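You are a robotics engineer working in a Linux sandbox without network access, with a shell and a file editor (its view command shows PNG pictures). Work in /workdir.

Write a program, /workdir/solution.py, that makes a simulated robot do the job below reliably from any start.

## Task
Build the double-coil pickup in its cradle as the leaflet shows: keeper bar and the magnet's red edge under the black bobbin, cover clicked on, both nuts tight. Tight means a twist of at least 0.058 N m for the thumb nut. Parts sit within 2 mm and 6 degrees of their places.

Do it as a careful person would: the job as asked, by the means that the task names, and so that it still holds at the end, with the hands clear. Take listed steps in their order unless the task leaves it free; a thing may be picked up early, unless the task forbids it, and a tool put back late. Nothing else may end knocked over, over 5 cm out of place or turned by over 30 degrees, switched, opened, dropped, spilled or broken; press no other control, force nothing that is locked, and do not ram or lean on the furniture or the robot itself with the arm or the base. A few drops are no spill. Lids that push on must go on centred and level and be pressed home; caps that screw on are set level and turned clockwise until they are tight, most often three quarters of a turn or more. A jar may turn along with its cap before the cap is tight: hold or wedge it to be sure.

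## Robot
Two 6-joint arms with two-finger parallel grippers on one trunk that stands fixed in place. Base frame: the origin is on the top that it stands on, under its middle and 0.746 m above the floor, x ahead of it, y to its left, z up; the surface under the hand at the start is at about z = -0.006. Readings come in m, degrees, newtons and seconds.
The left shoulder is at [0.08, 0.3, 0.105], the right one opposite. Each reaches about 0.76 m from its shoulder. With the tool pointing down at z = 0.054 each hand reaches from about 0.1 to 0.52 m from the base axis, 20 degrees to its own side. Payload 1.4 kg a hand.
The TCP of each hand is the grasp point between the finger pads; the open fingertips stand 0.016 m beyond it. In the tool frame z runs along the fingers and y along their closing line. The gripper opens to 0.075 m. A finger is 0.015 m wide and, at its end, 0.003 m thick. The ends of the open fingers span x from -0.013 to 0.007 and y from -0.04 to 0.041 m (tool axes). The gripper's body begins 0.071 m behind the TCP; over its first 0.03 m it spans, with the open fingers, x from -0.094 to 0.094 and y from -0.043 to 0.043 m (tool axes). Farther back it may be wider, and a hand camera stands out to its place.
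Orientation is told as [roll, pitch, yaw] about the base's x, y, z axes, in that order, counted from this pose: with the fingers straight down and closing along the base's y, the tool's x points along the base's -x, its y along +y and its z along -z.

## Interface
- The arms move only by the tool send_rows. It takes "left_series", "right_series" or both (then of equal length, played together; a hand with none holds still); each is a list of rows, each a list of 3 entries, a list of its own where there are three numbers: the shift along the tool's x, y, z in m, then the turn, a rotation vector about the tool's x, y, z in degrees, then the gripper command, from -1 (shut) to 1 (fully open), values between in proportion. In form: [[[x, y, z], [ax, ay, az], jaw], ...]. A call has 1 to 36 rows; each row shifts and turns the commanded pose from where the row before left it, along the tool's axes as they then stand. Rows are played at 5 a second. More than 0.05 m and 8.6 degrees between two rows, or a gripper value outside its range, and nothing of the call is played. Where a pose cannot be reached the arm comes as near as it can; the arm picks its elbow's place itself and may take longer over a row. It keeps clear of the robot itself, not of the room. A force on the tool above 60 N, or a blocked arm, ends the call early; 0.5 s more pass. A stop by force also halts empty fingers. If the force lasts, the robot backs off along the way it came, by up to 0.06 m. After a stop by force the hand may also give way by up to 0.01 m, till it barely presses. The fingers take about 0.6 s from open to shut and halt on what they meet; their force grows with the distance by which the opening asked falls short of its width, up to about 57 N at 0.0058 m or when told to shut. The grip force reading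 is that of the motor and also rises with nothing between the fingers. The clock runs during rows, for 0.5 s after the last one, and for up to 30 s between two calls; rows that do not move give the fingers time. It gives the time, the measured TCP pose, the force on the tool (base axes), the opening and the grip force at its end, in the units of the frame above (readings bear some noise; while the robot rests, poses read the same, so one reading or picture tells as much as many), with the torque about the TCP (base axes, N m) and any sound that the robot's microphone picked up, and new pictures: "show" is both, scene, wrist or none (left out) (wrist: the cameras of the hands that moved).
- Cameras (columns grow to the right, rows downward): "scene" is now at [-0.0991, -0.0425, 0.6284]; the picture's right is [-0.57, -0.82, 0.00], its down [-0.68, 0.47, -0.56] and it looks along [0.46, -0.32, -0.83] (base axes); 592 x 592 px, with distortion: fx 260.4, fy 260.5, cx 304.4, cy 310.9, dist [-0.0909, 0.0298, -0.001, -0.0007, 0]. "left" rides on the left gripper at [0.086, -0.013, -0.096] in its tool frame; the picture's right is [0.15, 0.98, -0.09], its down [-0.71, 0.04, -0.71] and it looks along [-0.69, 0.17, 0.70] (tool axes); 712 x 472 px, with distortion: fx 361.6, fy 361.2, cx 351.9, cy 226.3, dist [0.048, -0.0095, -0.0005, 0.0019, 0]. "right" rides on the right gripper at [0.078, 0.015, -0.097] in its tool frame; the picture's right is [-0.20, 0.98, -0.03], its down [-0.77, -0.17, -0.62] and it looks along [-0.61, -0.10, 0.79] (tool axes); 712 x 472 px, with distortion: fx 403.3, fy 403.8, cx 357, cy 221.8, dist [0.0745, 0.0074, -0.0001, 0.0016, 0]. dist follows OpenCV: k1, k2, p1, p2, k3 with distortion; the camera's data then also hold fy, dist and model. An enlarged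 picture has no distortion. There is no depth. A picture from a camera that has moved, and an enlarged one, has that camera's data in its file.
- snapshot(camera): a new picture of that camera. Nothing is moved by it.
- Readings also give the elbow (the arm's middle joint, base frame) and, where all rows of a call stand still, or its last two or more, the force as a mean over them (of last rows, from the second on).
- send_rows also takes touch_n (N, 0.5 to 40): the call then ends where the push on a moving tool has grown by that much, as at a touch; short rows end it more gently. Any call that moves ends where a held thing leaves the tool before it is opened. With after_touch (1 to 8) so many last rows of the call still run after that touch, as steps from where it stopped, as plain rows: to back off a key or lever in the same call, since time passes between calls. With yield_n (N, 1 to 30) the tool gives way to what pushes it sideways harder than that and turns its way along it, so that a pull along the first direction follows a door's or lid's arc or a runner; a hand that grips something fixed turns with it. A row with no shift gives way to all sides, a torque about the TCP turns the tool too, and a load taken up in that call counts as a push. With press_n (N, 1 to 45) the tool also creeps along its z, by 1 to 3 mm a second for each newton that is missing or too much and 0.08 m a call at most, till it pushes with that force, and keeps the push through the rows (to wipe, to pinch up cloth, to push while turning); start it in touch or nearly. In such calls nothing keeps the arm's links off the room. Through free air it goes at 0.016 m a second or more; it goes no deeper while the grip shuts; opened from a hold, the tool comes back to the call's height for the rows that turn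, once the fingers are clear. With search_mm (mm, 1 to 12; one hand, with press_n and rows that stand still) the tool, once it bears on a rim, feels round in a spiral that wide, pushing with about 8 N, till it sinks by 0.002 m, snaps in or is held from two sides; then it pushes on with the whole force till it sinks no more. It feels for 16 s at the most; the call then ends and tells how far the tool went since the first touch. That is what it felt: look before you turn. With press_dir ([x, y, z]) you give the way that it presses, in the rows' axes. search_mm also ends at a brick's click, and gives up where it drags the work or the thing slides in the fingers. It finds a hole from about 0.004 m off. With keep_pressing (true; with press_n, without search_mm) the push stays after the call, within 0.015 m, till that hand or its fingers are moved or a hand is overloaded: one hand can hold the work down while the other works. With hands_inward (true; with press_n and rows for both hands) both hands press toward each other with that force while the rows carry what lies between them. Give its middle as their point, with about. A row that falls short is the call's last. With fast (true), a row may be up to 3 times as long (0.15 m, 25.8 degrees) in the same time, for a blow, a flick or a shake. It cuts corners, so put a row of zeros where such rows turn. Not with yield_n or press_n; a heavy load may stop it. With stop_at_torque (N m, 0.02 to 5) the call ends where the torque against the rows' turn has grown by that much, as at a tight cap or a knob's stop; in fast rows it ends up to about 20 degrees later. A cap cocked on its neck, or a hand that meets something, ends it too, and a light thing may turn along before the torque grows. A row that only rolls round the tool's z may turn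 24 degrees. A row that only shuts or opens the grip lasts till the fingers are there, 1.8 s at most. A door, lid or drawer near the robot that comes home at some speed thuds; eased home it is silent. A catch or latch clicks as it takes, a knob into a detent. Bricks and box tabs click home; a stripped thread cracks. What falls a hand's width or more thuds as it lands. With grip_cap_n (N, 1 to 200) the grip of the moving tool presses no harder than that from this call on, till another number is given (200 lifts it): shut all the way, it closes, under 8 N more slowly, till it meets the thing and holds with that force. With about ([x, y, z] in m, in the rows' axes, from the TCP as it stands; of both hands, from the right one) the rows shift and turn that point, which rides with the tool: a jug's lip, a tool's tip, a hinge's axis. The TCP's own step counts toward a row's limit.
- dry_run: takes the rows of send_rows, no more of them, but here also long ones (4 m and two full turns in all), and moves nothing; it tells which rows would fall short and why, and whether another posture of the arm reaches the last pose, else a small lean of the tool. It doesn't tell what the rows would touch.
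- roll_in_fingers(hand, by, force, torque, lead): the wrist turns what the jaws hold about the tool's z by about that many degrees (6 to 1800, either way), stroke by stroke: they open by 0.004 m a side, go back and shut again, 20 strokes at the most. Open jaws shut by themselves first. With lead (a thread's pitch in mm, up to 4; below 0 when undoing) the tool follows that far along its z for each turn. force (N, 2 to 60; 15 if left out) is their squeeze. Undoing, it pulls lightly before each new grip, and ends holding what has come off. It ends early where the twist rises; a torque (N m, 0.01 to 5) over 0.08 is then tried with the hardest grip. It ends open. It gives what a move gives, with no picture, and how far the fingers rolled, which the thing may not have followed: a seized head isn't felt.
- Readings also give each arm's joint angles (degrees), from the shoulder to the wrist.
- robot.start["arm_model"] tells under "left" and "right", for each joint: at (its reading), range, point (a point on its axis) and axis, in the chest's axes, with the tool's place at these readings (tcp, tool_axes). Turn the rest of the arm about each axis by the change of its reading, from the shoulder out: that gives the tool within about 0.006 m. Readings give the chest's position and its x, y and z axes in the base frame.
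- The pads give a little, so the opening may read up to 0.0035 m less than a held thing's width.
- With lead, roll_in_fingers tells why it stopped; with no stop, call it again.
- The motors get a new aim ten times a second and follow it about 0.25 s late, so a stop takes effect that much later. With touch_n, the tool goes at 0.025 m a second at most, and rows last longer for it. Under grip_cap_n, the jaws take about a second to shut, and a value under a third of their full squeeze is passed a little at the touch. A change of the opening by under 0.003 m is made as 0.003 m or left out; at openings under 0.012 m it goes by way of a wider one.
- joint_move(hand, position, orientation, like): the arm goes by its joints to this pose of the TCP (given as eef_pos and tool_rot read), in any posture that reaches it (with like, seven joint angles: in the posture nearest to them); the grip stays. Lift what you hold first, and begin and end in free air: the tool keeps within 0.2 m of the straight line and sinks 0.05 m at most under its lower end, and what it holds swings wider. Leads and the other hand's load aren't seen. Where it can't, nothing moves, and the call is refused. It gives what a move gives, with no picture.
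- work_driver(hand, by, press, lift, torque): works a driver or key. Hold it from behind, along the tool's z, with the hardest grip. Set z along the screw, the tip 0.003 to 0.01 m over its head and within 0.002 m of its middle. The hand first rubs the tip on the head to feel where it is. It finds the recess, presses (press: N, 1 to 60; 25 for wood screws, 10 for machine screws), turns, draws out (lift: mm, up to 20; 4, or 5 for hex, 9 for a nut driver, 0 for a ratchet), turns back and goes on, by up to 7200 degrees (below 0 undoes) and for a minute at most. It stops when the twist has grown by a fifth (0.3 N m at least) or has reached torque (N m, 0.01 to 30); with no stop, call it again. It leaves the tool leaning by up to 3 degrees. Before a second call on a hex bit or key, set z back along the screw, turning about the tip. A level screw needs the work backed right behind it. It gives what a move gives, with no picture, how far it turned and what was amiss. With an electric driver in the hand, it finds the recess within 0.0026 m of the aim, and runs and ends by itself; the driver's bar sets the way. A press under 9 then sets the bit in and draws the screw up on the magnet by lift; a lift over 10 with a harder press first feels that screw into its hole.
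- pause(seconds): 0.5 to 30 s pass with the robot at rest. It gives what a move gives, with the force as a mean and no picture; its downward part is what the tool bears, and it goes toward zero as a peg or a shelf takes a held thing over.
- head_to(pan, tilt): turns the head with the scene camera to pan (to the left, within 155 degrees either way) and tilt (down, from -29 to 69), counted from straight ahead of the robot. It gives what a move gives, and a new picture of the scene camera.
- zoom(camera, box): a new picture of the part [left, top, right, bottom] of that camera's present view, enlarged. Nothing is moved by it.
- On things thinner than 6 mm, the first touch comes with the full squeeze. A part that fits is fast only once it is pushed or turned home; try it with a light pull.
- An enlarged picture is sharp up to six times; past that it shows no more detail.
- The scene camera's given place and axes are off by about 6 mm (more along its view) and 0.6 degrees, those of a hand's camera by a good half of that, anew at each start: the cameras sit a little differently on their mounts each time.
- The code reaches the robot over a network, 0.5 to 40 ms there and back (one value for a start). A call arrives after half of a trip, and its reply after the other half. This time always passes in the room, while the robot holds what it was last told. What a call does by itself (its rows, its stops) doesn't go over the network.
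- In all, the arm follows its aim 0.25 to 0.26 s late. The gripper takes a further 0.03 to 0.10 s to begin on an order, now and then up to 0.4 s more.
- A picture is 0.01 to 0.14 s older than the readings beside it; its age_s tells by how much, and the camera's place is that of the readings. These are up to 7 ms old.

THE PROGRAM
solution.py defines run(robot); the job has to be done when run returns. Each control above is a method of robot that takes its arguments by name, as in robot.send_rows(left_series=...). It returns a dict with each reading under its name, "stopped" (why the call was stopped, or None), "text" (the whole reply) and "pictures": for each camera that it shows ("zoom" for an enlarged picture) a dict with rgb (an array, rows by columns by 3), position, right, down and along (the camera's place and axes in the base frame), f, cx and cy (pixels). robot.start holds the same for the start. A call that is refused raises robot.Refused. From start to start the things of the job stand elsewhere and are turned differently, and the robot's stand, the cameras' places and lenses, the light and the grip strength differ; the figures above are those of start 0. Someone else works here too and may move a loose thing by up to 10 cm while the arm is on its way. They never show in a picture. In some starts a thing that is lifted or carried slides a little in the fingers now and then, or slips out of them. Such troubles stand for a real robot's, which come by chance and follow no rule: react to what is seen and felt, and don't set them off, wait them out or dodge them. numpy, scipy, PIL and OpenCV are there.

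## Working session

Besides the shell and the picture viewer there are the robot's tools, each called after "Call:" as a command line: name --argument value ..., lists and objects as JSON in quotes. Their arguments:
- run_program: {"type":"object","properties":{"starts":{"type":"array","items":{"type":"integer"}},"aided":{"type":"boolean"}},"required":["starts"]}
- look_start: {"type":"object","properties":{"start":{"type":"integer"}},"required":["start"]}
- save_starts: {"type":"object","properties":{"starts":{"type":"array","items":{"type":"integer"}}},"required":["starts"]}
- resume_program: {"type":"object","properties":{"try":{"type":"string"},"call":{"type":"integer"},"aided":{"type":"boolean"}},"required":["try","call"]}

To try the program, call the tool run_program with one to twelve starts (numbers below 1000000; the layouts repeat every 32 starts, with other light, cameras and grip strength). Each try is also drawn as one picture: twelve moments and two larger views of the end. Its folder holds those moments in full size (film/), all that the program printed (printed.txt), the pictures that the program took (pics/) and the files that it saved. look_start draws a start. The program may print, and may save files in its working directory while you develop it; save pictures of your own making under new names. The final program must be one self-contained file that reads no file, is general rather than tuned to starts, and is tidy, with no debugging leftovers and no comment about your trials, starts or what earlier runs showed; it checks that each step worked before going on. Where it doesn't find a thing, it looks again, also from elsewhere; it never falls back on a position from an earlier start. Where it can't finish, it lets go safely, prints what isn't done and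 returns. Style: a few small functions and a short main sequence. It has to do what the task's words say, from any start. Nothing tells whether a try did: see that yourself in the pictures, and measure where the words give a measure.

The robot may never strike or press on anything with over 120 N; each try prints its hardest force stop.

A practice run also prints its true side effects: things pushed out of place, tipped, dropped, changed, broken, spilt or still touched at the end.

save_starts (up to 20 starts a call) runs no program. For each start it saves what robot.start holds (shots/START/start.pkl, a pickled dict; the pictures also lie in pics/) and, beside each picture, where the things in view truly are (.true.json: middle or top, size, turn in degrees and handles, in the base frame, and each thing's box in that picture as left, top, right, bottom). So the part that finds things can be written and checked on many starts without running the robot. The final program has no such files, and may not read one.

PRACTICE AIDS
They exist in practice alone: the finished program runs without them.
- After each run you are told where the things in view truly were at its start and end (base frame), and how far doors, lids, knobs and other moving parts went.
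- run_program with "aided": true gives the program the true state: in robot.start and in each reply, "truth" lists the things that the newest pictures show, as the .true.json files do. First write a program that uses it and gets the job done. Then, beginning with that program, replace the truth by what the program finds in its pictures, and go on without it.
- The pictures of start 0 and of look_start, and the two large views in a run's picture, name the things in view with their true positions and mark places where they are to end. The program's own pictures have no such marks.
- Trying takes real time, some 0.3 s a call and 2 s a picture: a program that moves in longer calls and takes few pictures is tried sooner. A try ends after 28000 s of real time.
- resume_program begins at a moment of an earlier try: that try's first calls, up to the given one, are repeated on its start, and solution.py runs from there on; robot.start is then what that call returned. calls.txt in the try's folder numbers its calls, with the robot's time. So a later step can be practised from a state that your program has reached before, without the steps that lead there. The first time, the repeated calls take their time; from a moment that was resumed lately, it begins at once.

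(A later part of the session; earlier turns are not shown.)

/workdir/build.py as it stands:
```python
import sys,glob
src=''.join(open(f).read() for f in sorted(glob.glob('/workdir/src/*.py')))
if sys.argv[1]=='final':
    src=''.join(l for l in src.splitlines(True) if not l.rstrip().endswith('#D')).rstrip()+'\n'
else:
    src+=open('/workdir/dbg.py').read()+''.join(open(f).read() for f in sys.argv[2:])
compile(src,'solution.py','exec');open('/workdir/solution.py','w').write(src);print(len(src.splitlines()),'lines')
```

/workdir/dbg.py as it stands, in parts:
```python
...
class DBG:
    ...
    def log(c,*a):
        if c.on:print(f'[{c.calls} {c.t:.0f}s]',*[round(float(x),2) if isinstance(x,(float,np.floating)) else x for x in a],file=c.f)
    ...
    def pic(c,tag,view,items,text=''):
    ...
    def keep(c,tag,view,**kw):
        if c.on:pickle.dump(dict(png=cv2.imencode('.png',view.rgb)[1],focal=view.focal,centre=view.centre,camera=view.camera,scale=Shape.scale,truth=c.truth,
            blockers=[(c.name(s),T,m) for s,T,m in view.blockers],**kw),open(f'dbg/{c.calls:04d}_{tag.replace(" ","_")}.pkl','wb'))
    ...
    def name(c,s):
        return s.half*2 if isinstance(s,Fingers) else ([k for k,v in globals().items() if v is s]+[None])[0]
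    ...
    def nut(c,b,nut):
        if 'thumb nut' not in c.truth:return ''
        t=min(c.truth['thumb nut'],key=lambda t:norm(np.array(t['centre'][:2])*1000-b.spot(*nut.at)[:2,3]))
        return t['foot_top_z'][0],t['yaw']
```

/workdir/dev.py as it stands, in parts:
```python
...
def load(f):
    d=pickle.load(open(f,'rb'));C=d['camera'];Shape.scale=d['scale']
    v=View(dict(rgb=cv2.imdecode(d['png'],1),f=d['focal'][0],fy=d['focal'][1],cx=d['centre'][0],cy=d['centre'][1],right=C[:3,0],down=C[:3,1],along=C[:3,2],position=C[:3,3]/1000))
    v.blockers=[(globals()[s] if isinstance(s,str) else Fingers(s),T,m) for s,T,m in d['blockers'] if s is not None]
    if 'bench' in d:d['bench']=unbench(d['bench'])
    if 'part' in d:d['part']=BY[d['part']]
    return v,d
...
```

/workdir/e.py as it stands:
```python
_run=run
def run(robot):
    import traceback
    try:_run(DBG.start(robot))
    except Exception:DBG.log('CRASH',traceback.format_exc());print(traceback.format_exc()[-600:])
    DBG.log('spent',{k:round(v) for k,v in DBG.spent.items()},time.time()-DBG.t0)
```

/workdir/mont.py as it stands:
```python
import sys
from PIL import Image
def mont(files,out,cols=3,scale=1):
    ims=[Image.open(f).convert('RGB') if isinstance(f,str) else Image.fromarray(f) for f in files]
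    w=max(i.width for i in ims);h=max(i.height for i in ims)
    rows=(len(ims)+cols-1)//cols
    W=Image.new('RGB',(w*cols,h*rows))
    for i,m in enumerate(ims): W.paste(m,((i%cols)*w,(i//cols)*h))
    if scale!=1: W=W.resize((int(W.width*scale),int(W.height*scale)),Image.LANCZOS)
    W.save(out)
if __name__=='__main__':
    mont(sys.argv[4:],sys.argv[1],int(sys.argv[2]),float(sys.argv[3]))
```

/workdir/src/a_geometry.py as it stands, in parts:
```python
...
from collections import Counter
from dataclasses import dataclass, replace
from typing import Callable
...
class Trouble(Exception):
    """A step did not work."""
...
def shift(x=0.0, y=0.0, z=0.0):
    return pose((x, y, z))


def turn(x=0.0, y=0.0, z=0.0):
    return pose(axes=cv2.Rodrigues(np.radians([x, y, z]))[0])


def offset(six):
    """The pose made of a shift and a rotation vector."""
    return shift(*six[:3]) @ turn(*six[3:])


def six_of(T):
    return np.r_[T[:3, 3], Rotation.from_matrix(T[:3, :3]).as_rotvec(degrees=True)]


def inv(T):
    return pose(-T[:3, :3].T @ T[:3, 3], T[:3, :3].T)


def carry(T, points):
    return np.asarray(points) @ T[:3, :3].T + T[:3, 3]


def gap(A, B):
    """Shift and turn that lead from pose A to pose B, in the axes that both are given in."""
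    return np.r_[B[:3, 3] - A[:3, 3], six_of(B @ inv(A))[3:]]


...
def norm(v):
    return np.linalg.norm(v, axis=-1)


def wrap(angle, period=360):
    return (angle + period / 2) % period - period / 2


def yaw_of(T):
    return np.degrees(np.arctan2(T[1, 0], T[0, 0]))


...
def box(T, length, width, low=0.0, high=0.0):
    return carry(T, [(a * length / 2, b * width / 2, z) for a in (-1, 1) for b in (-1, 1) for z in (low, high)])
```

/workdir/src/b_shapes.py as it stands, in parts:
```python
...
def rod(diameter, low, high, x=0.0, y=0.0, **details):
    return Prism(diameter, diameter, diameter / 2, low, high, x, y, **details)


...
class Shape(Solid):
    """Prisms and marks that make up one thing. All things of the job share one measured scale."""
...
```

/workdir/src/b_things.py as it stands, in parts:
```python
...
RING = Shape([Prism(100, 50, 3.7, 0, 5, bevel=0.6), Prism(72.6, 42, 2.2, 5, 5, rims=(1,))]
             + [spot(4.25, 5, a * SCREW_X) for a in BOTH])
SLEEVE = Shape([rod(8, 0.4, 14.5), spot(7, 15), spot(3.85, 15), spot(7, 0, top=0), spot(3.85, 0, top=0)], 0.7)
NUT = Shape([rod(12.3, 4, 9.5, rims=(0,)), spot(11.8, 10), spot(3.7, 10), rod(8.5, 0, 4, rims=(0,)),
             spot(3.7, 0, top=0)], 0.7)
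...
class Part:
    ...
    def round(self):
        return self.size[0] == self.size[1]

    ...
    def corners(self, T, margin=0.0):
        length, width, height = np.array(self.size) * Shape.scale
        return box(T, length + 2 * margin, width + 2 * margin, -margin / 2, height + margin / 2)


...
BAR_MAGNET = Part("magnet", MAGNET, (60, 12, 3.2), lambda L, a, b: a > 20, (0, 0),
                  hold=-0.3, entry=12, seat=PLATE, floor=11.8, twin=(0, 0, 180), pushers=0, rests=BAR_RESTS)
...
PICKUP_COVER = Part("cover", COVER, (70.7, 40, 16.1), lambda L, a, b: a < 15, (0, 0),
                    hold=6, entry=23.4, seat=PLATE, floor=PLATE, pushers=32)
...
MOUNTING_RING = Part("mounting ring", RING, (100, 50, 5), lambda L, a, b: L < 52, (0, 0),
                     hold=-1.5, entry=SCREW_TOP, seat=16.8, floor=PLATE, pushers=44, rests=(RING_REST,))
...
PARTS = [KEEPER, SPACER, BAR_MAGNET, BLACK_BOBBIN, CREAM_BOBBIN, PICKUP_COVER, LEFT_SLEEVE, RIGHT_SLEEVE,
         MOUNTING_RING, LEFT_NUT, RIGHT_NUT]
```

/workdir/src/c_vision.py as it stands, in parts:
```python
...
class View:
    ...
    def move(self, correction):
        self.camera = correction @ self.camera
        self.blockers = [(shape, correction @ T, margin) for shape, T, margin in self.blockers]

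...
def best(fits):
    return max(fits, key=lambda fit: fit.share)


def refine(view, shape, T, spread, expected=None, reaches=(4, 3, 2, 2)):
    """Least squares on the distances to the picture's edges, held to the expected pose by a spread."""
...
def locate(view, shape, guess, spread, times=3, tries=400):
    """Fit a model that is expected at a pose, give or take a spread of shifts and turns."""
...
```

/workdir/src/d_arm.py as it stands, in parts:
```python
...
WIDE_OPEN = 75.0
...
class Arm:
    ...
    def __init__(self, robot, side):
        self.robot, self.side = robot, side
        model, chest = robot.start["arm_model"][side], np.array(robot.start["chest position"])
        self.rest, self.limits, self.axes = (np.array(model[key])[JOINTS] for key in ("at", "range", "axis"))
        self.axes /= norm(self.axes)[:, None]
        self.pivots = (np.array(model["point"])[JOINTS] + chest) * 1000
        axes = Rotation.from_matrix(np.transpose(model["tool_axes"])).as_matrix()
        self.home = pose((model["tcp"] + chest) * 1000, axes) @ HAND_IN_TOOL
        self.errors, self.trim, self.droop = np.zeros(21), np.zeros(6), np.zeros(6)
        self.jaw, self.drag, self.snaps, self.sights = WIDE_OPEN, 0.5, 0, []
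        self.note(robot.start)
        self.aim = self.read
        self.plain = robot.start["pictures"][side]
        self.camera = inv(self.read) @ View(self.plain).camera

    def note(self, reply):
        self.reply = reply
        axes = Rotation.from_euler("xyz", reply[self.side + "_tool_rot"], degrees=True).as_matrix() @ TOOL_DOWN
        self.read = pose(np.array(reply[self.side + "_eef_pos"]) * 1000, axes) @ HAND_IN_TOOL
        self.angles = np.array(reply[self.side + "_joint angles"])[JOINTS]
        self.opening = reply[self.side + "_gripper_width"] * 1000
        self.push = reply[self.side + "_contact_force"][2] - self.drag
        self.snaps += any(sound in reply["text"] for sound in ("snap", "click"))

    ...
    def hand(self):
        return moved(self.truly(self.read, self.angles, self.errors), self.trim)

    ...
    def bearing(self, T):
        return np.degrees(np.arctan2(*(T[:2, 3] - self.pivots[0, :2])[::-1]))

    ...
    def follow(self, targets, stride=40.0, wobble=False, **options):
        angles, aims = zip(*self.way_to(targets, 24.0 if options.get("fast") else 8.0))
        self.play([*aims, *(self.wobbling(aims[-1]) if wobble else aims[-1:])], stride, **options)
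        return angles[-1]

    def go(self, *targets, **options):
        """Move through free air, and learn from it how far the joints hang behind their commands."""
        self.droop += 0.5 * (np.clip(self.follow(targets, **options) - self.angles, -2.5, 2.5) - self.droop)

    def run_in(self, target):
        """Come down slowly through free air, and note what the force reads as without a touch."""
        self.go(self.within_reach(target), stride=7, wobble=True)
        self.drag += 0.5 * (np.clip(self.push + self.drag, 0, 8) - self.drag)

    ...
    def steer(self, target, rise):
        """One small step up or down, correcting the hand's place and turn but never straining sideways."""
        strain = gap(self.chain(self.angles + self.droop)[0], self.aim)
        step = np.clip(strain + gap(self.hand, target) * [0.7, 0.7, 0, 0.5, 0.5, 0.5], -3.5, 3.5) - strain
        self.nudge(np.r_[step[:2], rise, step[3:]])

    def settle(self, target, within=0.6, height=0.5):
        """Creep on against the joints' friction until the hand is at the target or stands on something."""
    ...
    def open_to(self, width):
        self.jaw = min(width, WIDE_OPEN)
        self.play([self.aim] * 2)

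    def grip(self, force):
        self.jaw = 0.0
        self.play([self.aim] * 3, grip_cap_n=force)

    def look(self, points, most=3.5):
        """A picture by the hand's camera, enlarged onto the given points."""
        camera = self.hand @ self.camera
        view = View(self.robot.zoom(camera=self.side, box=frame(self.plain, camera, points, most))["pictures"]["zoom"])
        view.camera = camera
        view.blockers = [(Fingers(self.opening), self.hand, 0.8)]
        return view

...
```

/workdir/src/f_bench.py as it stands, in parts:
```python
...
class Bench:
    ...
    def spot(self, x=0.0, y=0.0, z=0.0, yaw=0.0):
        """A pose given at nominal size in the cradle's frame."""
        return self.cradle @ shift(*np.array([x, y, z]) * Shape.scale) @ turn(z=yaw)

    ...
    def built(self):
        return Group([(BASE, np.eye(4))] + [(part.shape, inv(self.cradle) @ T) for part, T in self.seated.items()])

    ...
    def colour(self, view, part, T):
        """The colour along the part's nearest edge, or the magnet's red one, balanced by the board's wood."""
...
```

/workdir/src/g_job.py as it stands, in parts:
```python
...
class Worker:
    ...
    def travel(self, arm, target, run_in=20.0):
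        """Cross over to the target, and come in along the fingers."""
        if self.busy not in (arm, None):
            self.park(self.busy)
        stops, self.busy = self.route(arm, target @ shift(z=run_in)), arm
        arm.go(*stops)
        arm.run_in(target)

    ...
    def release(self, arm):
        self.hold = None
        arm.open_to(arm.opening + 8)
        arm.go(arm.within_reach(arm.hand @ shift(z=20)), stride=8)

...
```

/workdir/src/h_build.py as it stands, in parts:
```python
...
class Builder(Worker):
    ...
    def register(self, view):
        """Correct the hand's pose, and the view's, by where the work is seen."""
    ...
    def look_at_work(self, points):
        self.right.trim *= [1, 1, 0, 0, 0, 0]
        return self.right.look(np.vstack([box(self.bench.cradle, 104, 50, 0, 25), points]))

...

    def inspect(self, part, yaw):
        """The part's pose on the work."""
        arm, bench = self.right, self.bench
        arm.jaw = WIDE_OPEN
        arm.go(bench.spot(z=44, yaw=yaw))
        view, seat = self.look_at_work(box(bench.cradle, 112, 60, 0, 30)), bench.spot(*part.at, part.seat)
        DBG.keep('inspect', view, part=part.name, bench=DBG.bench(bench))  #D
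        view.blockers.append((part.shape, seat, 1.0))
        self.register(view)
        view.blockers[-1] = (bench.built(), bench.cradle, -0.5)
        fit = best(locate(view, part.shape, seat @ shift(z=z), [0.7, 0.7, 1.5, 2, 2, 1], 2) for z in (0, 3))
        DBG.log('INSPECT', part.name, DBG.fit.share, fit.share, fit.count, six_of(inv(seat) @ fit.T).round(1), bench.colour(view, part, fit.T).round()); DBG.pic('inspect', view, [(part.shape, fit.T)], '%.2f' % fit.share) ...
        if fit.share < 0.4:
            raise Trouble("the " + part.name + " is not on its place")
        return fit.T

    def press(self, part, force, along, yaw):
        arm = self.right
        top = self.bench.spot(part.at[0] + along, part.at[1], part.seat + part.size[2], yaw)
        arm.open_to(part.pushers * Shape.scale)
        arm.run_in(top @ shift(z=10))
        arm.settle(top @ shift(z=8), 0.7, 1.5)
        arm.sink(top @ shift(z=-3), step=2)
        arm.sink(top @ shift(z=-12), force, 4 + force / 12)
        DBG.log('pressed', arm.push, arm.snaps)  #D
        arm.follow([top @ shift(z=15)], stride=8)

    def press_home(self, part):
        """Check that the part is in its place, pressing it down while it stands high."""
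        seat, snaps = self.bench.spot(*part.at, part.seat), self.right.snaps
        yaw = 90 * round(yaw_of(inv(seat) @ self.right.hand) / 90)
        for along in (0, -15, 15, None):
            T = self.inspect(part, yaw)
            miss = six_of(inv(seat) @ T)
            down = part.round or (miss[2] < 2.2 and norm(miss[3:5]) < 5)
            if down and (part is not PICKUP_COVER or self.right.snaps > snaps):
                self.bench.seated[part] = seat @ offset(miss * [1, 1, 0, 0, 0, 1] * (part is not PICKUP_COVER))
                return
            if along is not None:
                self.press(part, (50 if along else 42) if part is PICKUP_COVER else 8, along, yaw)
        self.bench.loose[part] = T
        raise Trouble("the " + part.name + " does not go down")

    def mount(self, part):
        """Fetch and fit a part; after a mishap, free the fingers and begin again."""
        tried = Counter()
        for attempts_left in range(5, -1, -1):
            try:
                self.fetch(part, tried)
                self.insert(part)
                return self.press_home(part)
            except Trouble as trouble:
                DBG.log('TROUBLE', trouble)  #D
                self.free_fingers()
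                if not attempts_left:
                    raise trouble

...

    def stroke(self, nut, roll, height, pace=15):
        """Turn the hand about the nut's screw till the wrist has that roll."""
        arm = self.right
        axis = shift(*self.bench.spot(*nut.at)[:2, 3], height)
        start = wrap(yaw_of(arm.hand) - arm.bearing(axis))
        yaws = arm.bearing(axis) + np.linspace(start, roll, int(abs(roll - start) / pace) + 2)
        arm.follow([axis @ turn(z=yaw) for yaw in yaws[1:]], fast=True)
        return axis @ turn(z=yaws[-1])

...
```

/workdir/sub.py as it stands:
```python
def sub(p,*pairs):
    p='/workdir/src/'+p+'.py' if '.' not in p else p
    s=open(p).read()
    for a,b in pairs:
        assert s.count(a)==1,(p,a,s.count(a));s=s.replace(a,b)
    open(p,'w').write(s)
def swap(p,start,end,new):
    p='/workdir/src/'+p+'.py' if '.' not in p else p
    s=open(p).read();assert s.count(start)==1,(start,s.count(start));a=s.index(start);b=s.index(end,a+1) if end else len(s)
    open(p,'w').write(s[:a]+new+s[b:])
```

View /workdir/tmp/a.png

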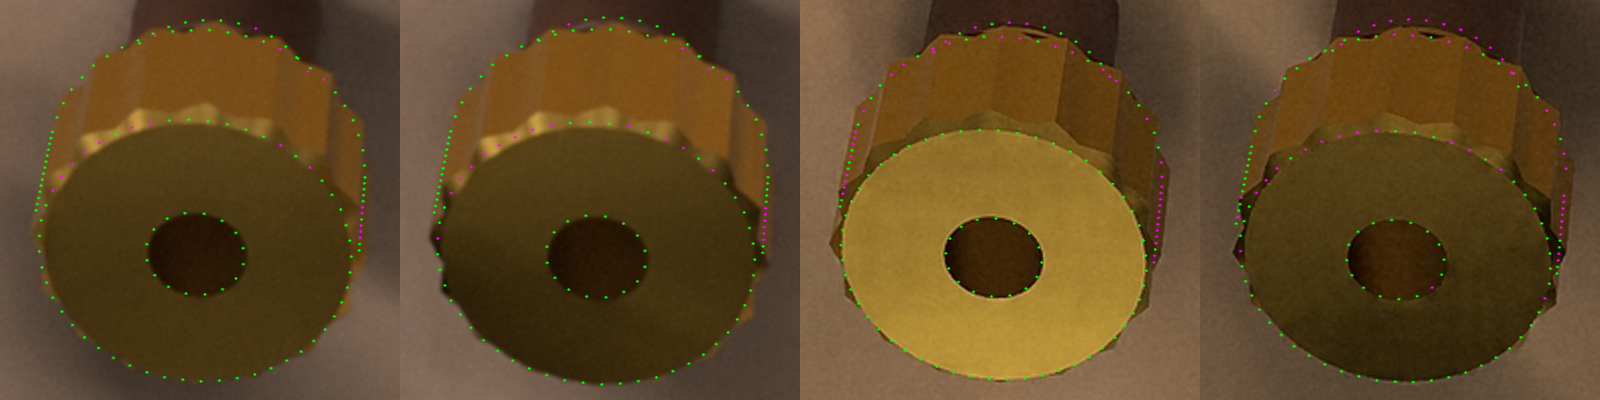

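```bash
cd /workdir && ./P <<'E'
from dev import *
V=[]
for f in sorted(glob.glob('runs/026_start*/dbg/*_watch.pkl'))+sorted(glob.glob('runs/026_start*/dbg/*_hover.pkl')):
    d=pickle.load(open(f,'rb'))
    if 'nut' not in d['part']:continue
    v,d=load(f)
    if 'held' in d:
        h=d['held'];T=d['hand']@shift(*h[:3,3])@turn(z=yaw_of(h))
    else:T=d['guess']
    a=locate(v,NUT,T,[1.5,1.5,.7,.05,.05,1]);V.append((v,a.T,Shape.scale,f))
print(len(V));V=V[::2]
def mk(p):return Shape([rod(p[0],p[1],9.5,rims=(0,)),spot(p[2],10),spot(p[3],10),rod(p[4],0,p[1],rims=(0,)),spot(3.7,0,top=0)],.7)
def sc(p):
    s=mk(p);r=[]
    for v,T,k,f in V:
        Shape.scale=k;r.append(refine(v,s,T,[1,1,.5,.05,.05,1]).share)
    return np.mean(r)
p=np.array([12.3,4,11.8,3.7,8.5]);b=sc(p);print(b)
for it in range(3):
    for i in range(5):
        for dlt in (-.6,-.3,-.1,.1,.3,.6):
            q=p.copy();q[i]+=dlt;s=sc(q)
            if s>b+.002:b,p=s,q
    print(p,b)
s=mk(p)
for v,T,k,f in V:
    Shape.scale=k;a=locate(v,s,T,[1,1,.5,.4,.4,1]);c=locate(v,s,T,[3,3,3,8,8,1],4,800);print(f[9:],round(a.share,2),round(c.share,2),six_of(inv(a.T)@c.T).round(1))
E
```

```text
37
0.48442494049900114
[12.7  3.7 11.3  3.7  7.8] 0.6594616376669344
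[12.2  3.7 11.4  3.7  7.8] 0.7489281159775529
[12.3  3.7 11.4  3.7  7.8] 0.7510496000028036
start23/dbg/0468_watch.pkl 0.87 0.87 [-0.1  0.1  0.2  0.2 -0.4  0. ]
start23/dbg/0479_watch.pkl 0.81 0.82 [ 0.2  0.2 -0.   1.  -1.  -0. ]
start23/dbg/0522_watch.pkl 0.85 0.88 [ 0.3 -0.3 -0.4 -0.4 -0.6 -0. ]
start8/dbg/0476_watch.pkl 0.85 0.88 [ 0.  -0.  -0.1 -0.5 -0.1 -0. ]
start8/dbg/0510_watch.pkl 0.9 0.95 [-0.2  0.5 -0.9 -0.3  0.3 -0. ]
start8/dbg/0582_watch.pkl 0.88 1.0 [ 0.1  0.  -0.1 -0.2 -1.3 -0. ]
start8/dbg/0617_watch.pkl 0.94 0.97 [-0.1  0.3 -0.6 -0.4 -1.2  0. ]
start8/dbg/0656_watch.pkl 0.97 1.0 [-0.3  0.5 -1.  -0.1 -0.7 -0. ]
start8/dbg/0733_watch.pkl 0.94 0.91 [ 0.1 -0.  -0.  -0.3 -0.7 -0. ]
start8/dbg/0766_watch.pkl 0.85 0.95 [-0.9  0.2 -1.4 -0.3  0.3 -0. ]
start8/dbg/0807_watch.pkl 0.77 0.94 [-0.7  0.1 -1.3 -0.5 -0.4  0. ]
start8/dbg/0863_watch.pkl 0.8 0.8 [-0.3 -0.  -0.4  0.1  0.1  0. ]
start8/dbg/0902_watch.pkl 0.87 0.85 [ 0.2  0.   0.1  0.8 -1.   0. ]
start8/dbg/0911_watch.pkl 0.82 0.83 [ 0.1  0.1 -0.1  0.3 -0.7 -0. ]
start23/dbg/0492_hover.pkl 0.77 0.87 [-0.6  0.7  1.6 -0.3 -0.6  0. ]
start8/dbg/0556_hover.pkl 0.64 0.72 [ 0.1  0.2 -0.3  0.7 -1.  -0. ]
start8/dbg/0701_hover.pkl 0.02 0.51 [-3.5 11.4  3.6 -2.2 -2.7 -0. ]
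start8/dbg/0833_hover.pkl 0.0 0.03 [ 0.7 -2.5 -0.5  1.5  0.5 -0. ]
start8/dbg/0883_hover.pkl 0.69 0.79 [ 0.1 -0.5  0.9  0.3  0.2  0. ]
```

```bash
cd /workdir && ./P <<'E'
from sub import *
sub('b_things',("NUT = Shape([rod(12.3, 4, 9.5, rims=(0,)), spot(11.8, 10), spot(3.7, 10), rod(8.5, 0, 4, rims=(0,)),","NUT = Shape([rod(12.3, 3.7, 9.5, rims=(0,)), spot(11.4, 10), spot(3.7, 10), rod(7.9, 0, 3.7, rims=(0,)),"))
sub('d_arm',("""        step = np.clip(strain + gap(self.hand, target) * [0.7, 0.7, 0, 0.5, 0.5, 0.5], -3.5, 3.5) - strain
""","""        most = np.maximum(np.abs(strain), 3.5)
        step = np.clip(strain + gap(self.hand, target) * [0.7, 0.7, 0, 0.5, 0.5, 0.5], -most, most) - strain
"""))
from dev import *
V=[]
for f in sorted(glob.glob('runs/02[56]_start*/dbg/*_watch.pkl'))+sorted(glob.glob('runs/02[56]_start*/dbg/*_hover.pkl')):
    d=pickle.load(open(f,'rb'))
    if 'sleeve' not in d['part']:continue
    v,d=load(f)
    if 'held' in d:
        h=d['held'];T=d['hand']@shift(*h[:3,3])@turn(z=yaw_of(h))
    else:T=d['guess']
    a=locate(v,SLEEVE,T,[1.5,1.5,.7,.05,.05,1]);V.append((v,a.T,Shape.scale,f))
print(len(V))
def mk(p):return Shape([rod(p[0],p[1],p[2]),spot(p[3],15),spot(p[4],15)],.7)
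def sc(p):
    s=mk(p);r=[]
    for v,T,k,f in V:
        Shape.scale=k;r.append(refine(v,s,T,[1,1,.5,.05,.05,1]).share)
    return np.mean(r)
p=np.array([8,.4,14.5,7,3.85]);b=sc(p);print(b)
for it in range(2):
    for i in range(5):
        for dlt in (-.4,-.2,-.1,.1,.2,.4):
            q=p.copy();q[i]+=dlt;s=sc(q)
            if s>b+.002:b,p=s,q
    print(p,b)
# absent / present shares at inspect
for f in sorted(glob.glob('runs/02[56]_start*/dbg/*_inspect.pkl')):
    v,d=load(f);b=d['bench'];part=d['part'];k=PARTS.index(part);out=[]
    seat=b.spot(*part.at,part.seat);v.blockers.append((part.shape,seat,1.0))
    fit=locate(v,b.built(),b.cradle,[1.2,1.2,.4,.15,.15,.5],2);v.move(b.cradle@inv(fit.T))
    for q in PARTS[k:k+2]:
        seat=b.spot(*q.at,q.seat);v.blockers[-1]=(b.built(),b.cradle,-.5)
        g=best(locate(v,q.shape,seat@shift(z=z),[.7,.7,1.5,2,2,1],2) for z in (0,3));c=b.colour(v,q,g.T)
        out+=[q.name[:8],round(g.share,2),g.count,q.tint(*c)];b.seated[q]=seat
    print(f[5:-12],round(fit.share,2),*out)
E
```

```text
16
0.7885287072363492
[ 8.1   0.4  14.3   6.9   3.85] 0.8338563492874153
[ 8.1   0.3  14.3   6.9   3.85] 0.8373144578141236
026_start23/dbg/0081 0.81 keeper b 0.82 286 True maple sp 0.2 282 True
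026_start23/dbg/0115 0.8 maple sp 0.97 285 True magnet 0.43 350 False
026_start23/dbg/0146 0.79 magnet 0.93 351 True black bo 0.27 328 False
026_start23/dbg/0191 0.83 black bo 0.92 419 True cream bo 0.3 418 False
026_start23/dbg/0221 0.72 cream bo 0.85 418 True cover 0.41 431 True
026_start23/dbg/0273 0.87 cover 0.87 430 True left sle 0.1 59 False
026_start23/dbg/0295 0.8 cover 0.79 388 True left sle 0.12 78 False
026_start23/dbg/0345 0.77 left sle 0.85 157 True right sl 0.31 112 False
026_start23/dbg/0401 0.73 right sl 0.67 116 True mounting 0.36 382 True
026_start23/dbg/0442 0.72 mounting 0.78 433 True left nut 0.12 134 True
026_start23/dbg/0489 0.69 left nut 0.76 118 True right nu 0.09 134 True
026_start23/dbg/0539 0.48 right nu 0.95 134 True
026_start8/dbg/0075 0.8 keeper b 0.79 286 True maple sp 0.17 283 False
026_start8/dbg/0111 0.84 maple sp 0.95 285 True magnet 0.39 350 False
026_start8/dbg/0163 0.83 magnet 0.76 350 True black bo 0.21 411 True
026_start8/dbg/0214 0.8 black bo 0.75 416 True cream bo 0.22 333 False
026_start8/dbg/0268 0.78 cream bo 0.81 415 True cover 0.32 387 True
026_start8/dbg/0306 0.81 cover 0.72 387 True left sle 0.08 96 False
026_start8/dbg/0331 0.83 cover 0.7 430 True left sle 0.14 87 False
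026_start8/dbg/0376 0.6 left sle 0.77 157 True right sl 0.16 111 False
026_start8/dbg/0419 0.6 right sl 0.69 120 True mounting 0.34 417 True
026_start8/dbg/0451 0.54 mounting 0.78 375 True left nut 0.06 120 False
026_start8/dbg/0880 0.6 left nut 0.58 117 True right nu 0.06 119 False
026_start8/dbg/0919 0.48 right nu 0.73 132 False
```

```bash
cd /workdir && rm -f tmp/a.png; python3 mont.py tmp/a.png 2 1.2 runs/026_start23/dbg/0539_work.jpg runs/026_start8/dbg/0919_work.jpg
```

```text
(no output)
```

View /workdir/tmp/a.png

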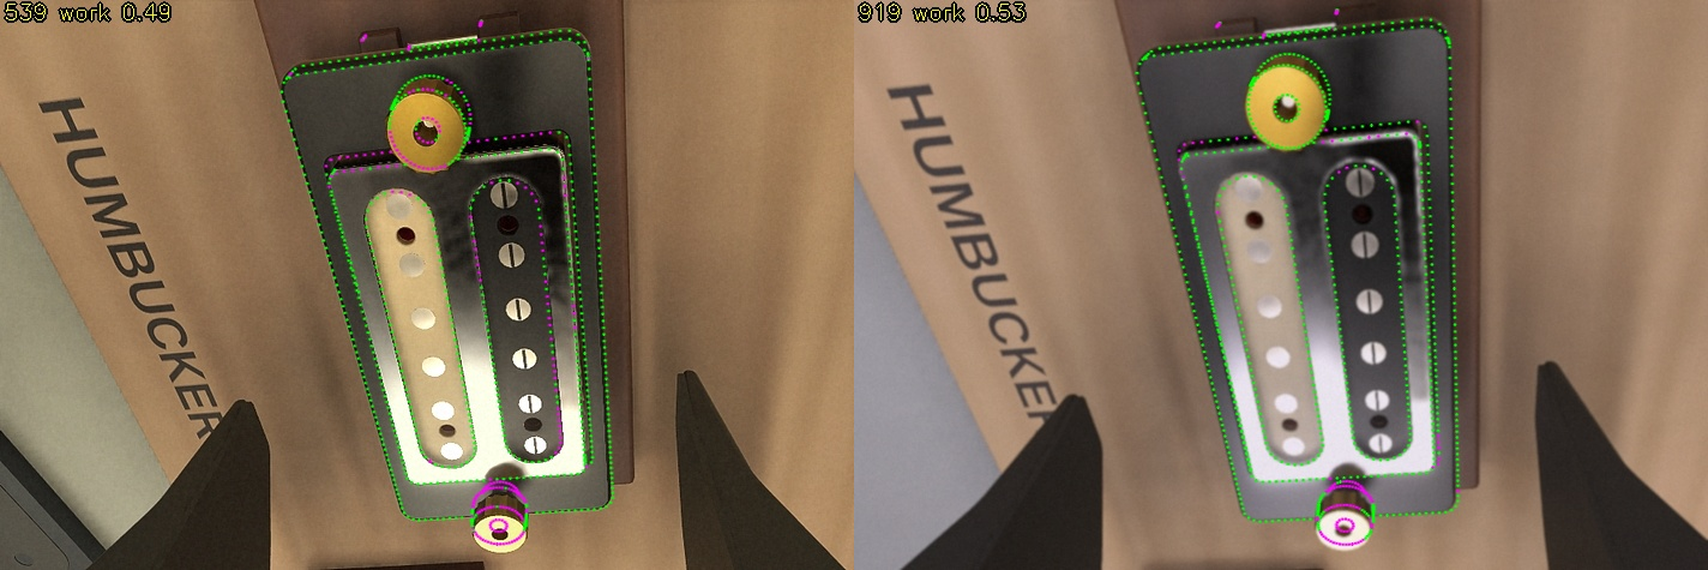

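```bash
cd /workdir && ./P <<'E'
from sub import *
sub('b_things',("SLEEVE = Shape([rod(8, 0.4, 14.5), spot(7, 15), spot(3.85, 15), spot(7, 0, top=0), spot(3.85, 0, top=0)], 0.7)",
"SLEEVE = Shape([rod(8.05, 0.45, 14.4)] + [spot(d, 15 * top, top=top) for d in (3.85, 6.9) for top in (0, 1)], 0.7)"))
sub('d_arm',("self.jaw, self.drag, self.snaps, self.sights = WIDE_OPEN, 0.5, 0, []","self.jaw, self.drag, self.heard_snap, self.sights = WIDE_OPEN, 0.5, False, []"),
("self.snaps += any(","self.heard_snap |= any("))
swap('h_build','    def inspect(','    def press(','''    def inspect(self, part, yaw):
        """The part's pose on the work."""
        arm, bench, seat = self.right, self.bench, self.bench.spot(*part.at, part.seat)
        arm.jaw = WIDE_OPEN
        for viewpoint in (bench.spot(z=44, yaw=yaw), bench.spot(*part.at, 56, yaw)):
            arm.go(viewpoint)
            view = self.look_at_work(box(bench.cradle, 112, 60, 0, 30))
            DBG.keep('inspect', view, part=part.name, bench=DBG.bench(bench))  #D
            view.blockers.append((part.shape, seat, 1.0))
            self.register(view)
            view.blockers[-1] = (bench.built(), bench.cradle, -0.5)
            fit = best(locate(view, part.shape, seat @ shift(z=z), [0.7, 0.7, 1.5, 2, 2, 1], 2) for z in (0, 3))
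            DBG.log('INSPECT', part.name, DBG.fit.share, fit.share, fit.count, six_of(inv(seat) @ fit.T).round(1), bench.colour(view, part, fit.T).round()); DBG.pic('inspect', view, [(part.shape, fit.T)], '%.2f' % fit.share)  #D
            if fit.share > 0.48 and (part is not BAR_MAGNET or part.tint(*bench.colour(view, part, fit.T))):
                return fit.T
        raise Trouble("the " + part.name + " is not on its place")

''')
swap('h_build','    def press_home(','    def mount(','''    def press_home(self, part):
        """Check that the part is in its place, pressing it down while it stands high or has yet to click."""
        bench, seat = self.bench, self.bench.spot(*part.at, part.seat)
        yaw = 90 * round(yaw_of(inv(seat) @ self.right.hand) / 90)
        bench.loose[part] = seat
        for along in (0, -15, 15, None):
            bench.loose[part] = self.inspect(part, yaw)
            miss = six_of(inv(seat) @ bench.loose[part])
            placed = part.round or (miss[2] < 2.2 and norm(miss[:2]) < 1.6 and norm(miss[3:]) < 5)
            if placed and (part is not PICKUP_COVER or self.right.heard_snap or along is None):
                del bench.loose[part]
                play = np.array([1, 1, part.shape is NUT, 0, 0, 1]) * (part is not PICKUP_COVER)
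                bench.seated[part] = seat @ offset(miss * play)
                return
            if along is not None:
                self.press(part, (50 if along else 42) if part is PICKUP_COVER else 8, along, yaw)
        raise Trouble("the " + part.name + " does not go down")

''')
sub('h_build',("arm.push, arm.snaps)","arm.push, arm.heard_snap)"))
swap('h_build','    def stroke(',None,'''    def stroke(self, nut, roll, height, pace=16):
        """Turn the hand about the nut's screw till the wrist has that roll."""
        arm = self.right
        axis = shift(*self.bench.spot(*nut.at)[:2, 3], height)
        start = wrap(yaw_of(arm.hand) - arm.bearing(axis))
        yaws = arm.bearing(axis) + np.linspace(start, roll, int(abs(roll - start) / pace) + 2)
        arm.follow([axis @ turn(z=yaw) for yaw in yaws[1:]], fast=True)
        return axis @ turn(z=yaws[-1])

    def nut_gap(self, nut):
        """How far the nut stands over the ring. The ring also tells where the hand is."""
        arm, ring = self.right, self.bench.seated[MOUNTING_RING]
        view = arm.look(box(self.bench.spot(*nut.at), 30, 30, 15, 35), 6)
        DBG.keep('nut', view, part=nut.name, bench=DBG.bench(self.bench))  #D
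        view.blockers.append((NUT, self.bench.spot(*nut.at, nut.seat + 1), 2.5))
        found, on_ring = locate(view, RING, ring, [1.5, 1.5, 0.3, 0.1, 0.1, 0.5]), shift(*np.r_[nut.at, 5] * Shape.scale)
        view.blockers.pop()
        seat = found.T @ on_ring
        if found.share > 0.4:
            arm.trim[:2] += 0.6 * gap(seat, ring @ on_ring)[:2]
        fit = locate(view, NUT, seat @ shift(z=1), [0.4, 0.4, 2, 0.1, 0.1, 0.1])
        seen, eye = (carry(inv(seat), T[:3, 3]) for T in (fit.T, view.camera))
        DBG.pic('nut', view, [(NUT, fit.T), (RING, found.T)], '%.2f' % fit.share); DBG.fit = (found.share, fit.share)  #D
        return seen[2] - eye[2] * (seen[:2] @ eye[:2]) / (eye[:2] @ eye[:2])

    def tighten(self, nut):
        """Turn the nut clockwise, stroke by stroke, until it stands still on the ring and the pads slip on it."""
        arm, gaps = self.right, []
        height = self.bench.spot(z=nut.floor)[2, 3]
        arm.jaw = 22
        self.travel(arm, self.bench.spot(*nut.at, 40, 90), 5)
        self.register(self.look_at_work(nut.corners(self.bench.seated[nut])))
        arm.run_in(self.bench.spot(*nut.at, nut.floor + 2, 90))
        for _ in range(30):
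            start = self.stroke(nut, 100, height + 0.5, 21)
            gaps.append(self.nut_gap(nut))
            DBG.log('gap', gaps[-1], DBG.nut(self.bench, nut), six_of(inv(self.bench.spot(*nut.at)) @ arm.hand)[:3].round(1), np.array(DBG.fit), arm.trim[:3].round(1))  #D
            if len(gaps) > 5 and np.median(gaps[-6:-3]) < min(0.9, np.median(gaps[-3:]) + 0.25):
                self.bench.seated[nut] = self.bench.spot(*nut.at, nut.seat)
                return self.release(arm)
            arm.settle(start @ shift(z=-0.5), 1.2, 1.2)
            arm.grip(20 if gaps[-1] > 0.7 else 30)
            with suppress(Trouble):
                self.stroke(nut, -100, arm.hand[2, 3] - 1.5)
            arm.open_to(22)
        raise Trouble("the " + nut.name + " does not come down")
''')
sub('a_geometry',("from dataclasses","from contextlib import suppress\nfrom dataclasses"))
E
python3 build.py dev e.py
```

```text
1617 lines
```

Call:
run_program --starts '[66,75]' --aided true

```text
start 66: the program ran to its end; ended at 1351 s after 740 calls; force stops 0; side effects: none; picture: runs/028_start66/film.png
truly, at the start (base frame, m): maple spacer middle [0.324, -0.191, 0.013], turned 90.0 degrees; steel keeper bar middle [0.275, -0.196, 0.013], turned 96.0 degrees; bar magnet middle [0.384, -0.174, 0.013], turned 77.0 degrees; black bobbin middle [0.392, -0.01, -0.001], turned -164.0 degrees; cream bobbin middle [0.143, -0.095, -0.004], turned -8.0 degrees; mounting ring middle [0.333, -0.455, 0.013], turned -101.0 degrees; pickup cover middle [0.214, -0.298, -0.002], turned 103.0 degrees; control plate leaflet middle [0.503, 0.316, 0.124], turned -81.0 degrees; alloy jig middle [0.267, 0.278, 0.014], turned -80.0 degrees; control plate work board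 middle [0.267, 0.278, 0.005], turned -80.0 degrees; black dome knob middle [0.337, 0.113, 0.021], turned -80.0 degrees; folded red t-shirt middle [0.298, -0.792, 0.02], turned -79.0 degrees; folded red t-shirt middle [0.314, -0.784, -0.001], turned -81.0 degrees; brass control plate middle [0.284, 0.487, 0.013], turned -80.0 degrees; large ring nut middle [0.246, 0.129, 0.015], turned -80.0 degrees; cream dome knob middle [0.346, 0.057, 0.021], turned -80.0 degrees
truly, at the end (base frame, m): black bobbin middle [0.36, -0.309, 0.031], turned 99.0 degrees; cream bobbin middle [0.342, -0.312, 0.031], turned 99.0 degrees; mounting ring middle [0.352, -0.311, 0.032], turned 100.0 degrees; pickup cover middle [0.351, -0.311, 0.03], turned 99.0 degrees; thumb nut middle [0.344, -0.27, 0.04], turned -60.0 degrees; green tone pot middle [0.19, 0.411, 0.027], turned -80.0 degrees; brass control plate middle [0.284, 0.487, 0.013], turned -80.0 degrees; alloy jig middle [0.267, 0.278, 0.014], turned -80.0 degrees; control plate work board middle [0.267, 0.278, 0.005], turned -80.0 degrees; control plate leaflet middle [0.503, 0.316, 0.124], turned -81.0 degrees; large ring nut middle [0.246, 0.129, 0.015], turned -80.0 degrees; black dome knob middle [0.337, 0.113, 0.021], turned -80.0 degrees; small black ring nut middle [0.255, 0.077, 0.015], turned -80.0 degrees; cream dome knob middle [0.346, 0.057, 0.021], turned -80.0 degrees; small silver ring nut middle [0.264, 0.024, 0.015], turned -80.0 degrees

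start 75: the program ran to its end; ended at 2390 s after 878 calls; force stops 0; side effects: none; picture: runs/028_start75/film.png
truly, at the start (base frame, m): maple spacer middle [0.239, -0.004, 0.013], turned 102.0 degrees; steel keeper bar middle [0.296, 0.01, 0.013], turned -88.0 degrees; bar magnet middle [0.349, 0.028, 0.013], turned -69.0 degrees; black bobbin middle [0.377, 0.188, -0.001], turned 103.0 degrees; cream bobbin middle [0.19, 0.103, 0.01], turned -156.0 degrees; mounting ring middle [0.322, -0.255, 0.014], turned 109.0 degrees; height sleeve middle [0.317, -0.357, 0.019], turned -77.0 degrees; height sleeve middle [0.359, -0.347, 0.019], turned -77.0 degrees; pickup cover middle [0.221, -0.094, 0.012], turned -126.0 degrees; thumb nut middle [0.401, -0.337, 0.016], turned 142.0 degrees; thumb nut middle [0.444, -0.327, 0.016], turned -71.0 degrees; cream dome knob middle [0.277, 0.262, 0.019], turned -77.0 degrees; black dome knob middle [0.265, 0.314, 0.019], turned -77.0 degrees; small silver ring nut middle [0.202, 0.227, 0.013], turned -77.0 degrees; pickup base plate middle [0.326, -0.112, 0.029], turned -77.0 degrees; humbucker work board middle [0.326, -0.112, 0.006], turned -77.0 degrees
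truly, at the end (base frame, m): maple spacer middle [0.313, -0.105, 0.024], turned 103.0 degrees; steel keeper bar middle [0.331, -0.101, 0.024], turned -77.0 degrees; bar magnet middle [0.322, -0.102, 0.024], turned -77.0 degrees; black bobbin middle [0.141, -0.007, -0.001], turned 102.0 degrees; cream bobbin middle [0.187, 0.111, 0.01], turned -156.0 degrees; mounting ring middle [0.318, -0.248, 0.014], turned 109.0 degrees; pickup cover middle [0.208, -0.097, 0.01], turned -118.0 degrees; black dome knob middle [0.265, 0.314, 0.019], turned -77.0 degrees; large ring nut middle [0.18, 0.323, 0.013], turned -77.0 degrees; alloy jig middle [0.191, 0.463, 0.013], turned -77.0 degrees; control plate work board middle [0.191, 0.463, 0.004], turned -77.0 degrees; cream dome knob middle [0.277, 0.262, 0.019], turned -77.0 degrees; small black ring nut middle [0.191, 0.275, 0.013], turned -77.0 degrees; small silver ring nut middle [0.202, 0.227, 0.013], turned -77.0 degrees; control plate leaflet middle [0.438, 0.521, 0.127], turned -77.0 degrees; double-coil pickup leaflet middle [0.532, 0.041, 0.127], turned -76.0 degrees
Stopped: the fingers missed the black bobbin. Not done: fit the black bobbin, fit the cream bobbin, fit the cover, fit the left sleeve, fit the right sleeve, fit the mounting ring, fit the left nut, fit the right nut, tighten the right nut, tighten the left nut
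```

```bash
cd /workdir; ./L 66 "PLAN|hover|SLID|laid|TROUBLE|TEXT|INSPECT|spent|SUNK" 135 | grep -v snapshot
```

```text
[44 72s] PLAN keeper bar 1 right [0. 0. -1. 0. 0. 180.] spare 10 lean 0.03 None
[47 107s] hover keeper bar 0.82 [-0.3 0.1 0.2 0. 0.1 0.1] tilt 0.08
[71 142s] SUNK keeper bar pecks 2 [-0.1 0.6 10.4 -0.2 0. 0.1] -0.82
[75 145s] INSPECT keeper bar 0.82 0.89 285 [0.3 0.3 0.2 -0.7 0.2 0.4] [49. 1. -0.]
[75 145s] PLAN maple spacer 1 right [0. 0. -1. 0. 0. 180.] spare 10 lean 0.07 None
[78 151s] hover maple spacer 0.73 [-0.3 -0.5 1.2 -0. 0. 0.] tilt 0.02
[100 184s] SUNK maple spacer pecks 2 [0.5 -1.4 10.9 -0.1 -0.2 0.] -0.63
[104 187s] INSPECT maple spacer 0.84 0.95 286 [-0.1 -0.4 0.1 1.9 0.4 0.1] [62. 7. 19.]
[104 187s] PLAN magnet 0 right [0. 0. -0. 0. 0. 0.] spare 10 lean 0.06 None
[107 193s] hover magnet 0.87 [0.6 -0.2 0.9 -0.1 -0.1 -0.] tilt 0.08
[127 228s] SUNK magnet pecks 2 [0.4 0.2 13.5 0.1 0. -0.1] 0.07
[131 233s] INSPECT magnet 0.84 0.97 351 [0.1 0.1 0.2 -1.4 0.1 -0.1] [35. 40. 17.]
[151 244s] PLAN black bobbin 23 right [-1. -2. 5. 35. 107. 107.] spare 10 lean 19.08 [-212. -15. -1. 88. -24. -24.]
[155 298s] hover black bobbin 0.48 [1.7 7.9 -8.6 -25.2 -21.8 -174.5] tilt 90.1
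[155 298s] PLAN black bobbin 52 right [0. -6. 5. -69. 69. 69.] spare 10 lean 0.1 [-217. -15. -1. 88. 24. 24.]
[158 325s] hover black bobbin 0.76 [-0.4 1.9 0.5 -0.5 -0.2 0.] tilt 89.56
[175 355s] laid [0.5 0.3 0.7 0.1 -0.3 -0.] 3.19
[177 357s] PLAN black bobbin 48 right [0. -3. 3. -42. 42. 83.] spare 10 lean 36.0 [-213. -19. -7. 16. -9. -59.]
[180 378s] hover black bobbin 0.77 [-0.3 -0.7 -0.5 -0.4 -0.1 -0.] tilt 89.79
[201 415s] laid [-0.8 1. 1.6 0.6 0.4 -0.3] 3.5
[203 417s] PLAN black bobbin 1 right [0. 0. 3. 0. 0. 180.] spare 10 lean 0.0 None
[206 425s] hover black bobbin 0.88 [-0.7 2. 0.6 0.1 -0. -0.6] tilt 0.07
[238 476s] SUNK black bobbin pecks 2 [0.7 0.2 12. 0.2 0. -0.] 1.16
[242 480s] INSPECT black bobbin 0.87 0.85 418 [-0. 0.4 0.4 -0.2 -0.1 0.1] [16. 1. 0.]
[242 480s] PLAN cream bobbin 1 right [0. 0. 7. 0. 0. 180.] spare 10 lean 4.17 None
[245 488s] hover cream bobbin 0.87 [-0.1 -0.8 -1.4 1.8 -3.8 0.2] tilt 0.12
[269 529s] SUNK cream bobbin pecks 2 [0.4 0.1 15.5 0.1 -0. 0.] 1.25
[273 533s] INSPECT cream bobbin 0.67 0.89 418 [0.3 0.6 1.1 0.7 -0.2 -0.4] [69. -1. 26.]
[273 533s] PLAN cover 1 right [0. 0. 6. 0. 0. 180.] spare 10 lean 7.43 None
[276 542s] hover cover 0.74 [2.5 -2.9 -4.3 7.3 -1.3 2.9] tilt 0.16
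[287 560s] TEXT send_rows stopped in row 6 (right hand): the held thing left the tool; the commanded pose is now the measured one
[287 560s] TROUBLE stopped in row 6 (right hand): the held thing left the tool; the commanded pose is now the measured one
[300 572s] PLAN cover 0 right [0. 0. 6. 0. 0. 0.] spare 10 lean 6.21 None
[304 602s] hover cover 0.7 [1.6 -3.8 -4.7 4.5 -3.2 3.] tilt 0.81
[339 657s] TEXT send_rows heard: snap
[339 657s] SUNK cover pecks 2 [-0.5 0.2 8.3 -0. 0.1 -0.] 6.63
[343 660s] INSPECT cover 0.84 0.76 430 [0. -0.1 0.3 -0.4 -0.7 0.2] [5. 2. 1.]
[343 660s] PLAN left sleeve 40 right [0. 0. 7. 0. 0. 30.] spare 10 lean 0.01 None
[346 670s] hover left sleeve 0.88 [-0.4 -0.5 0.8 0.1 -0. 0.5] tilt 0.05
[372 712s] SLID 0.57 0.94 [-1.22 -0.06 0.96 0.01 -2.44 0.]
[394 745s] SUNK left sleeve pecks 2 [-0.1 -0. 19.8 -0.1 -0. -0.] 0.13
[398 749s] INSPECT left sleeve 0.73 0.84 156 [0.1 0.1 -0. 0. -0.1 -0.] [38. 49. 46.]
[398 749s] PLAN right sleeve 0 right [0. 0. 7. 0. 0. 0.] spare 10 lean 0.01 None
[401 756s] hover right sleeve 0.93 [-0. -0.7 0.5 0.1 0. -0.5] tilt 0.07
[438 813s] SUNK right sleeve pecks 2 [-0.5 0.3 18.7 -0. 0.1 -0.] -0.95
[442 816s] INSPECT right sleeve 0.74 0.76 119 [-0.3 -0.5 1.1 1.1 -0.5 -0.] [36. 48. 45.]
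[442 816s] PLAN mounting ring 0 right [0. 0. -1. 0. 0. 0.] spare 10 lean 0.35 None
[445 825s] hover mounting ring 0.84 [-0.9 0. 0.7 -0. -0.4 -0.4] tilt 0.2
[473 875s] SUNK mounting ring pecks 2 [-0.5 -0.2 16.6 -0.3 0.1 -0.2] 1.27
[477 878s] INSPECT mounting ring 0.65 0.7 376 [0. 0.5 -0.9 -0.2 0.4 0.3] [8. 2. 0.]
[477 878s] PLAN left nut 0 right [0. 0. 4. 0. 0. 0.] spare 10 lean 0.02 None
[481 891s] hover left nut 0.9 [0. -0.5 1.6 -0.1 -0. -0.] tilt 0.06
[527 962s] SUNK left nut pecks 2 [0.4 -0.4 22.4 -0.2 -0.1 -0.] 5.1
[532 968s] INSPECT left nut 0.65 0.71 118 [-0.3 -0.1 3.1 0.3 -1. 0.] [62. 2. 58.]
[532 968s] PLAN right nut 71 right [0. 0. 4. 0. 0. -30.] spare 10 lean 0.02 None
[535 974s] hover right nut 0.82 [1. -0.6 0.9 -0. 0. -0.4] tilt 0.03
[580 1048s] SUNK right nut pecks 2 [1.4 -0.3 22.4 -0.3 -0.2 -0.] 5.74
[585 1054s] INSPECT right nut 0.65 0.84 132 [0.4 0.3 1.9 -0.3 -0.5 0.] [97. -21. 52.]
```

```bash
cd /workdir && ./L 66 " gap" 135 | cut -d' ' -f2,4- | tr -d '[]'
```

```text
1065s 3.06 (0.037, -50.0) 0.3 1.3 25.2 0.65 0.61 -0.4 -1. 0.1
1076s 2.76 (0.037, 109.0) 0.6 0.8 25.3 0.63 0.65 -0.3 -1.1 0.1
1086s 2.43 (0.037, -89.0) 0.7 0.1 25.2 0.66 0.67 -0.3 -0.9 0.1
1095s 2.16 (0.036, 71.0) 0.4 0.7 25.3 0.67 0.58 -0.2 -1. 0.1
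1105s 1.91 (0.036, -127.0) -0. 0.1 26.2 0.61 0.71 0.2 -1.2 0.1
1115s 1.72 (0.036, 34.0) 0.5 1.6 25.5 0.61 0.7 0.6 -0.9 0.1
1126s 1.45 (0.036, -166.0) 0.4 0.4 25.4 0.62 0.63 0.2 -1.1 0.1
1136s 1.19 (0.035, -1.0) -0. 0.1 26.1 0.64 0.66 0. -1.1 0.1
1146s 0.96 (0.035, 159.0) -0.2 0.5 25.7 0.58 0.69 -0. -1. 0.1
1155s 0.54 (0.035, -38.0) 0.9 1.1 25.7 0.62 0.66 0. -1. 0.1
1167s 0.43 (0.035, -102.0) 0.7 1.2 25.2 0.67 0.7 0.4 -0.8 0.1
1178s 0.4 (0.035, -105.0) -0.4 0. 25.7 0.49 0.7 0.5 -0.9 0.1
1188s 0.36 (0.035, -106.0) 1. 0.8 26. 0.56 0.69 0.6 -0.6 0.1
1199s 0.36 (0.035, -106.0) 0.3 -0.6 26.1 0.53 0.65 0.4 -1. 0.1
1212s 1.22 (0.037, 13.0) 1.3 -0.4 25.6 0.55 0.54 -0.2 -1. -0.6
1223s 0.78 (0.037, 173.0) -0.4 0.5 25.5 0.61 0.43 0.1 -1. -0.6
1233s 0.87 (0.037, -25.0) 0.4 -0.6 25.9 0.59 0.56 -0.1 -1.4 -0.6
1243s 0.65 (0.037, 135.0) -0.5 0.1 25.6 0.62 0.54 -0.1 -1.4 -0.6
1253s 0.33 (0.036, -61.0) 0.9 0.2 25.2 0.67 0.63 -0.3 -1.4 -0.6
1262s -0.11 (0.036, 99.0) 0.6 0.2 25.6 0.54 0.65 -0.3 -1.5 -0.6
1271s -0.35 (0.036, -97.0) 0.9 0.6 24.8 0.43 0.53 -0. -1.5 -0.6
1280s -0.64 (0.035, 62.0) 0.1 -0.6 25. 0.5 0.51 -0.2 -1.7 -0.6
1290s -0.95 (0.035, -134.0) 0.7 -0.6 25.3 0.56 0.49 -0.3 -1.7 -0.6
1299s -1.27 (0.035, 27.0) 0.6 0.2 24.5 0.49 0.6 -0.2 -1.4 -0.6
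1309s -1.42 (0.035, -56.0) 1.2 -0.7 24.7 0.44 0.45 -0.3 -1.6 -0.6
1320s -1.25 (0.035, -59.0) -0.4 0.3 26.1 0.57 0.58 -0. -1.5 -0.6
1330s -1.3 (0.035, -59.0) 0.5 -0.9 25.2 0.49 0.56 -0.3 -1.4 -0.6
1339s -1.04 (0.035, -60.0) 0.2 -0.3 25.3 0.54 0.56 -0.4 -1.5 -0.6
```

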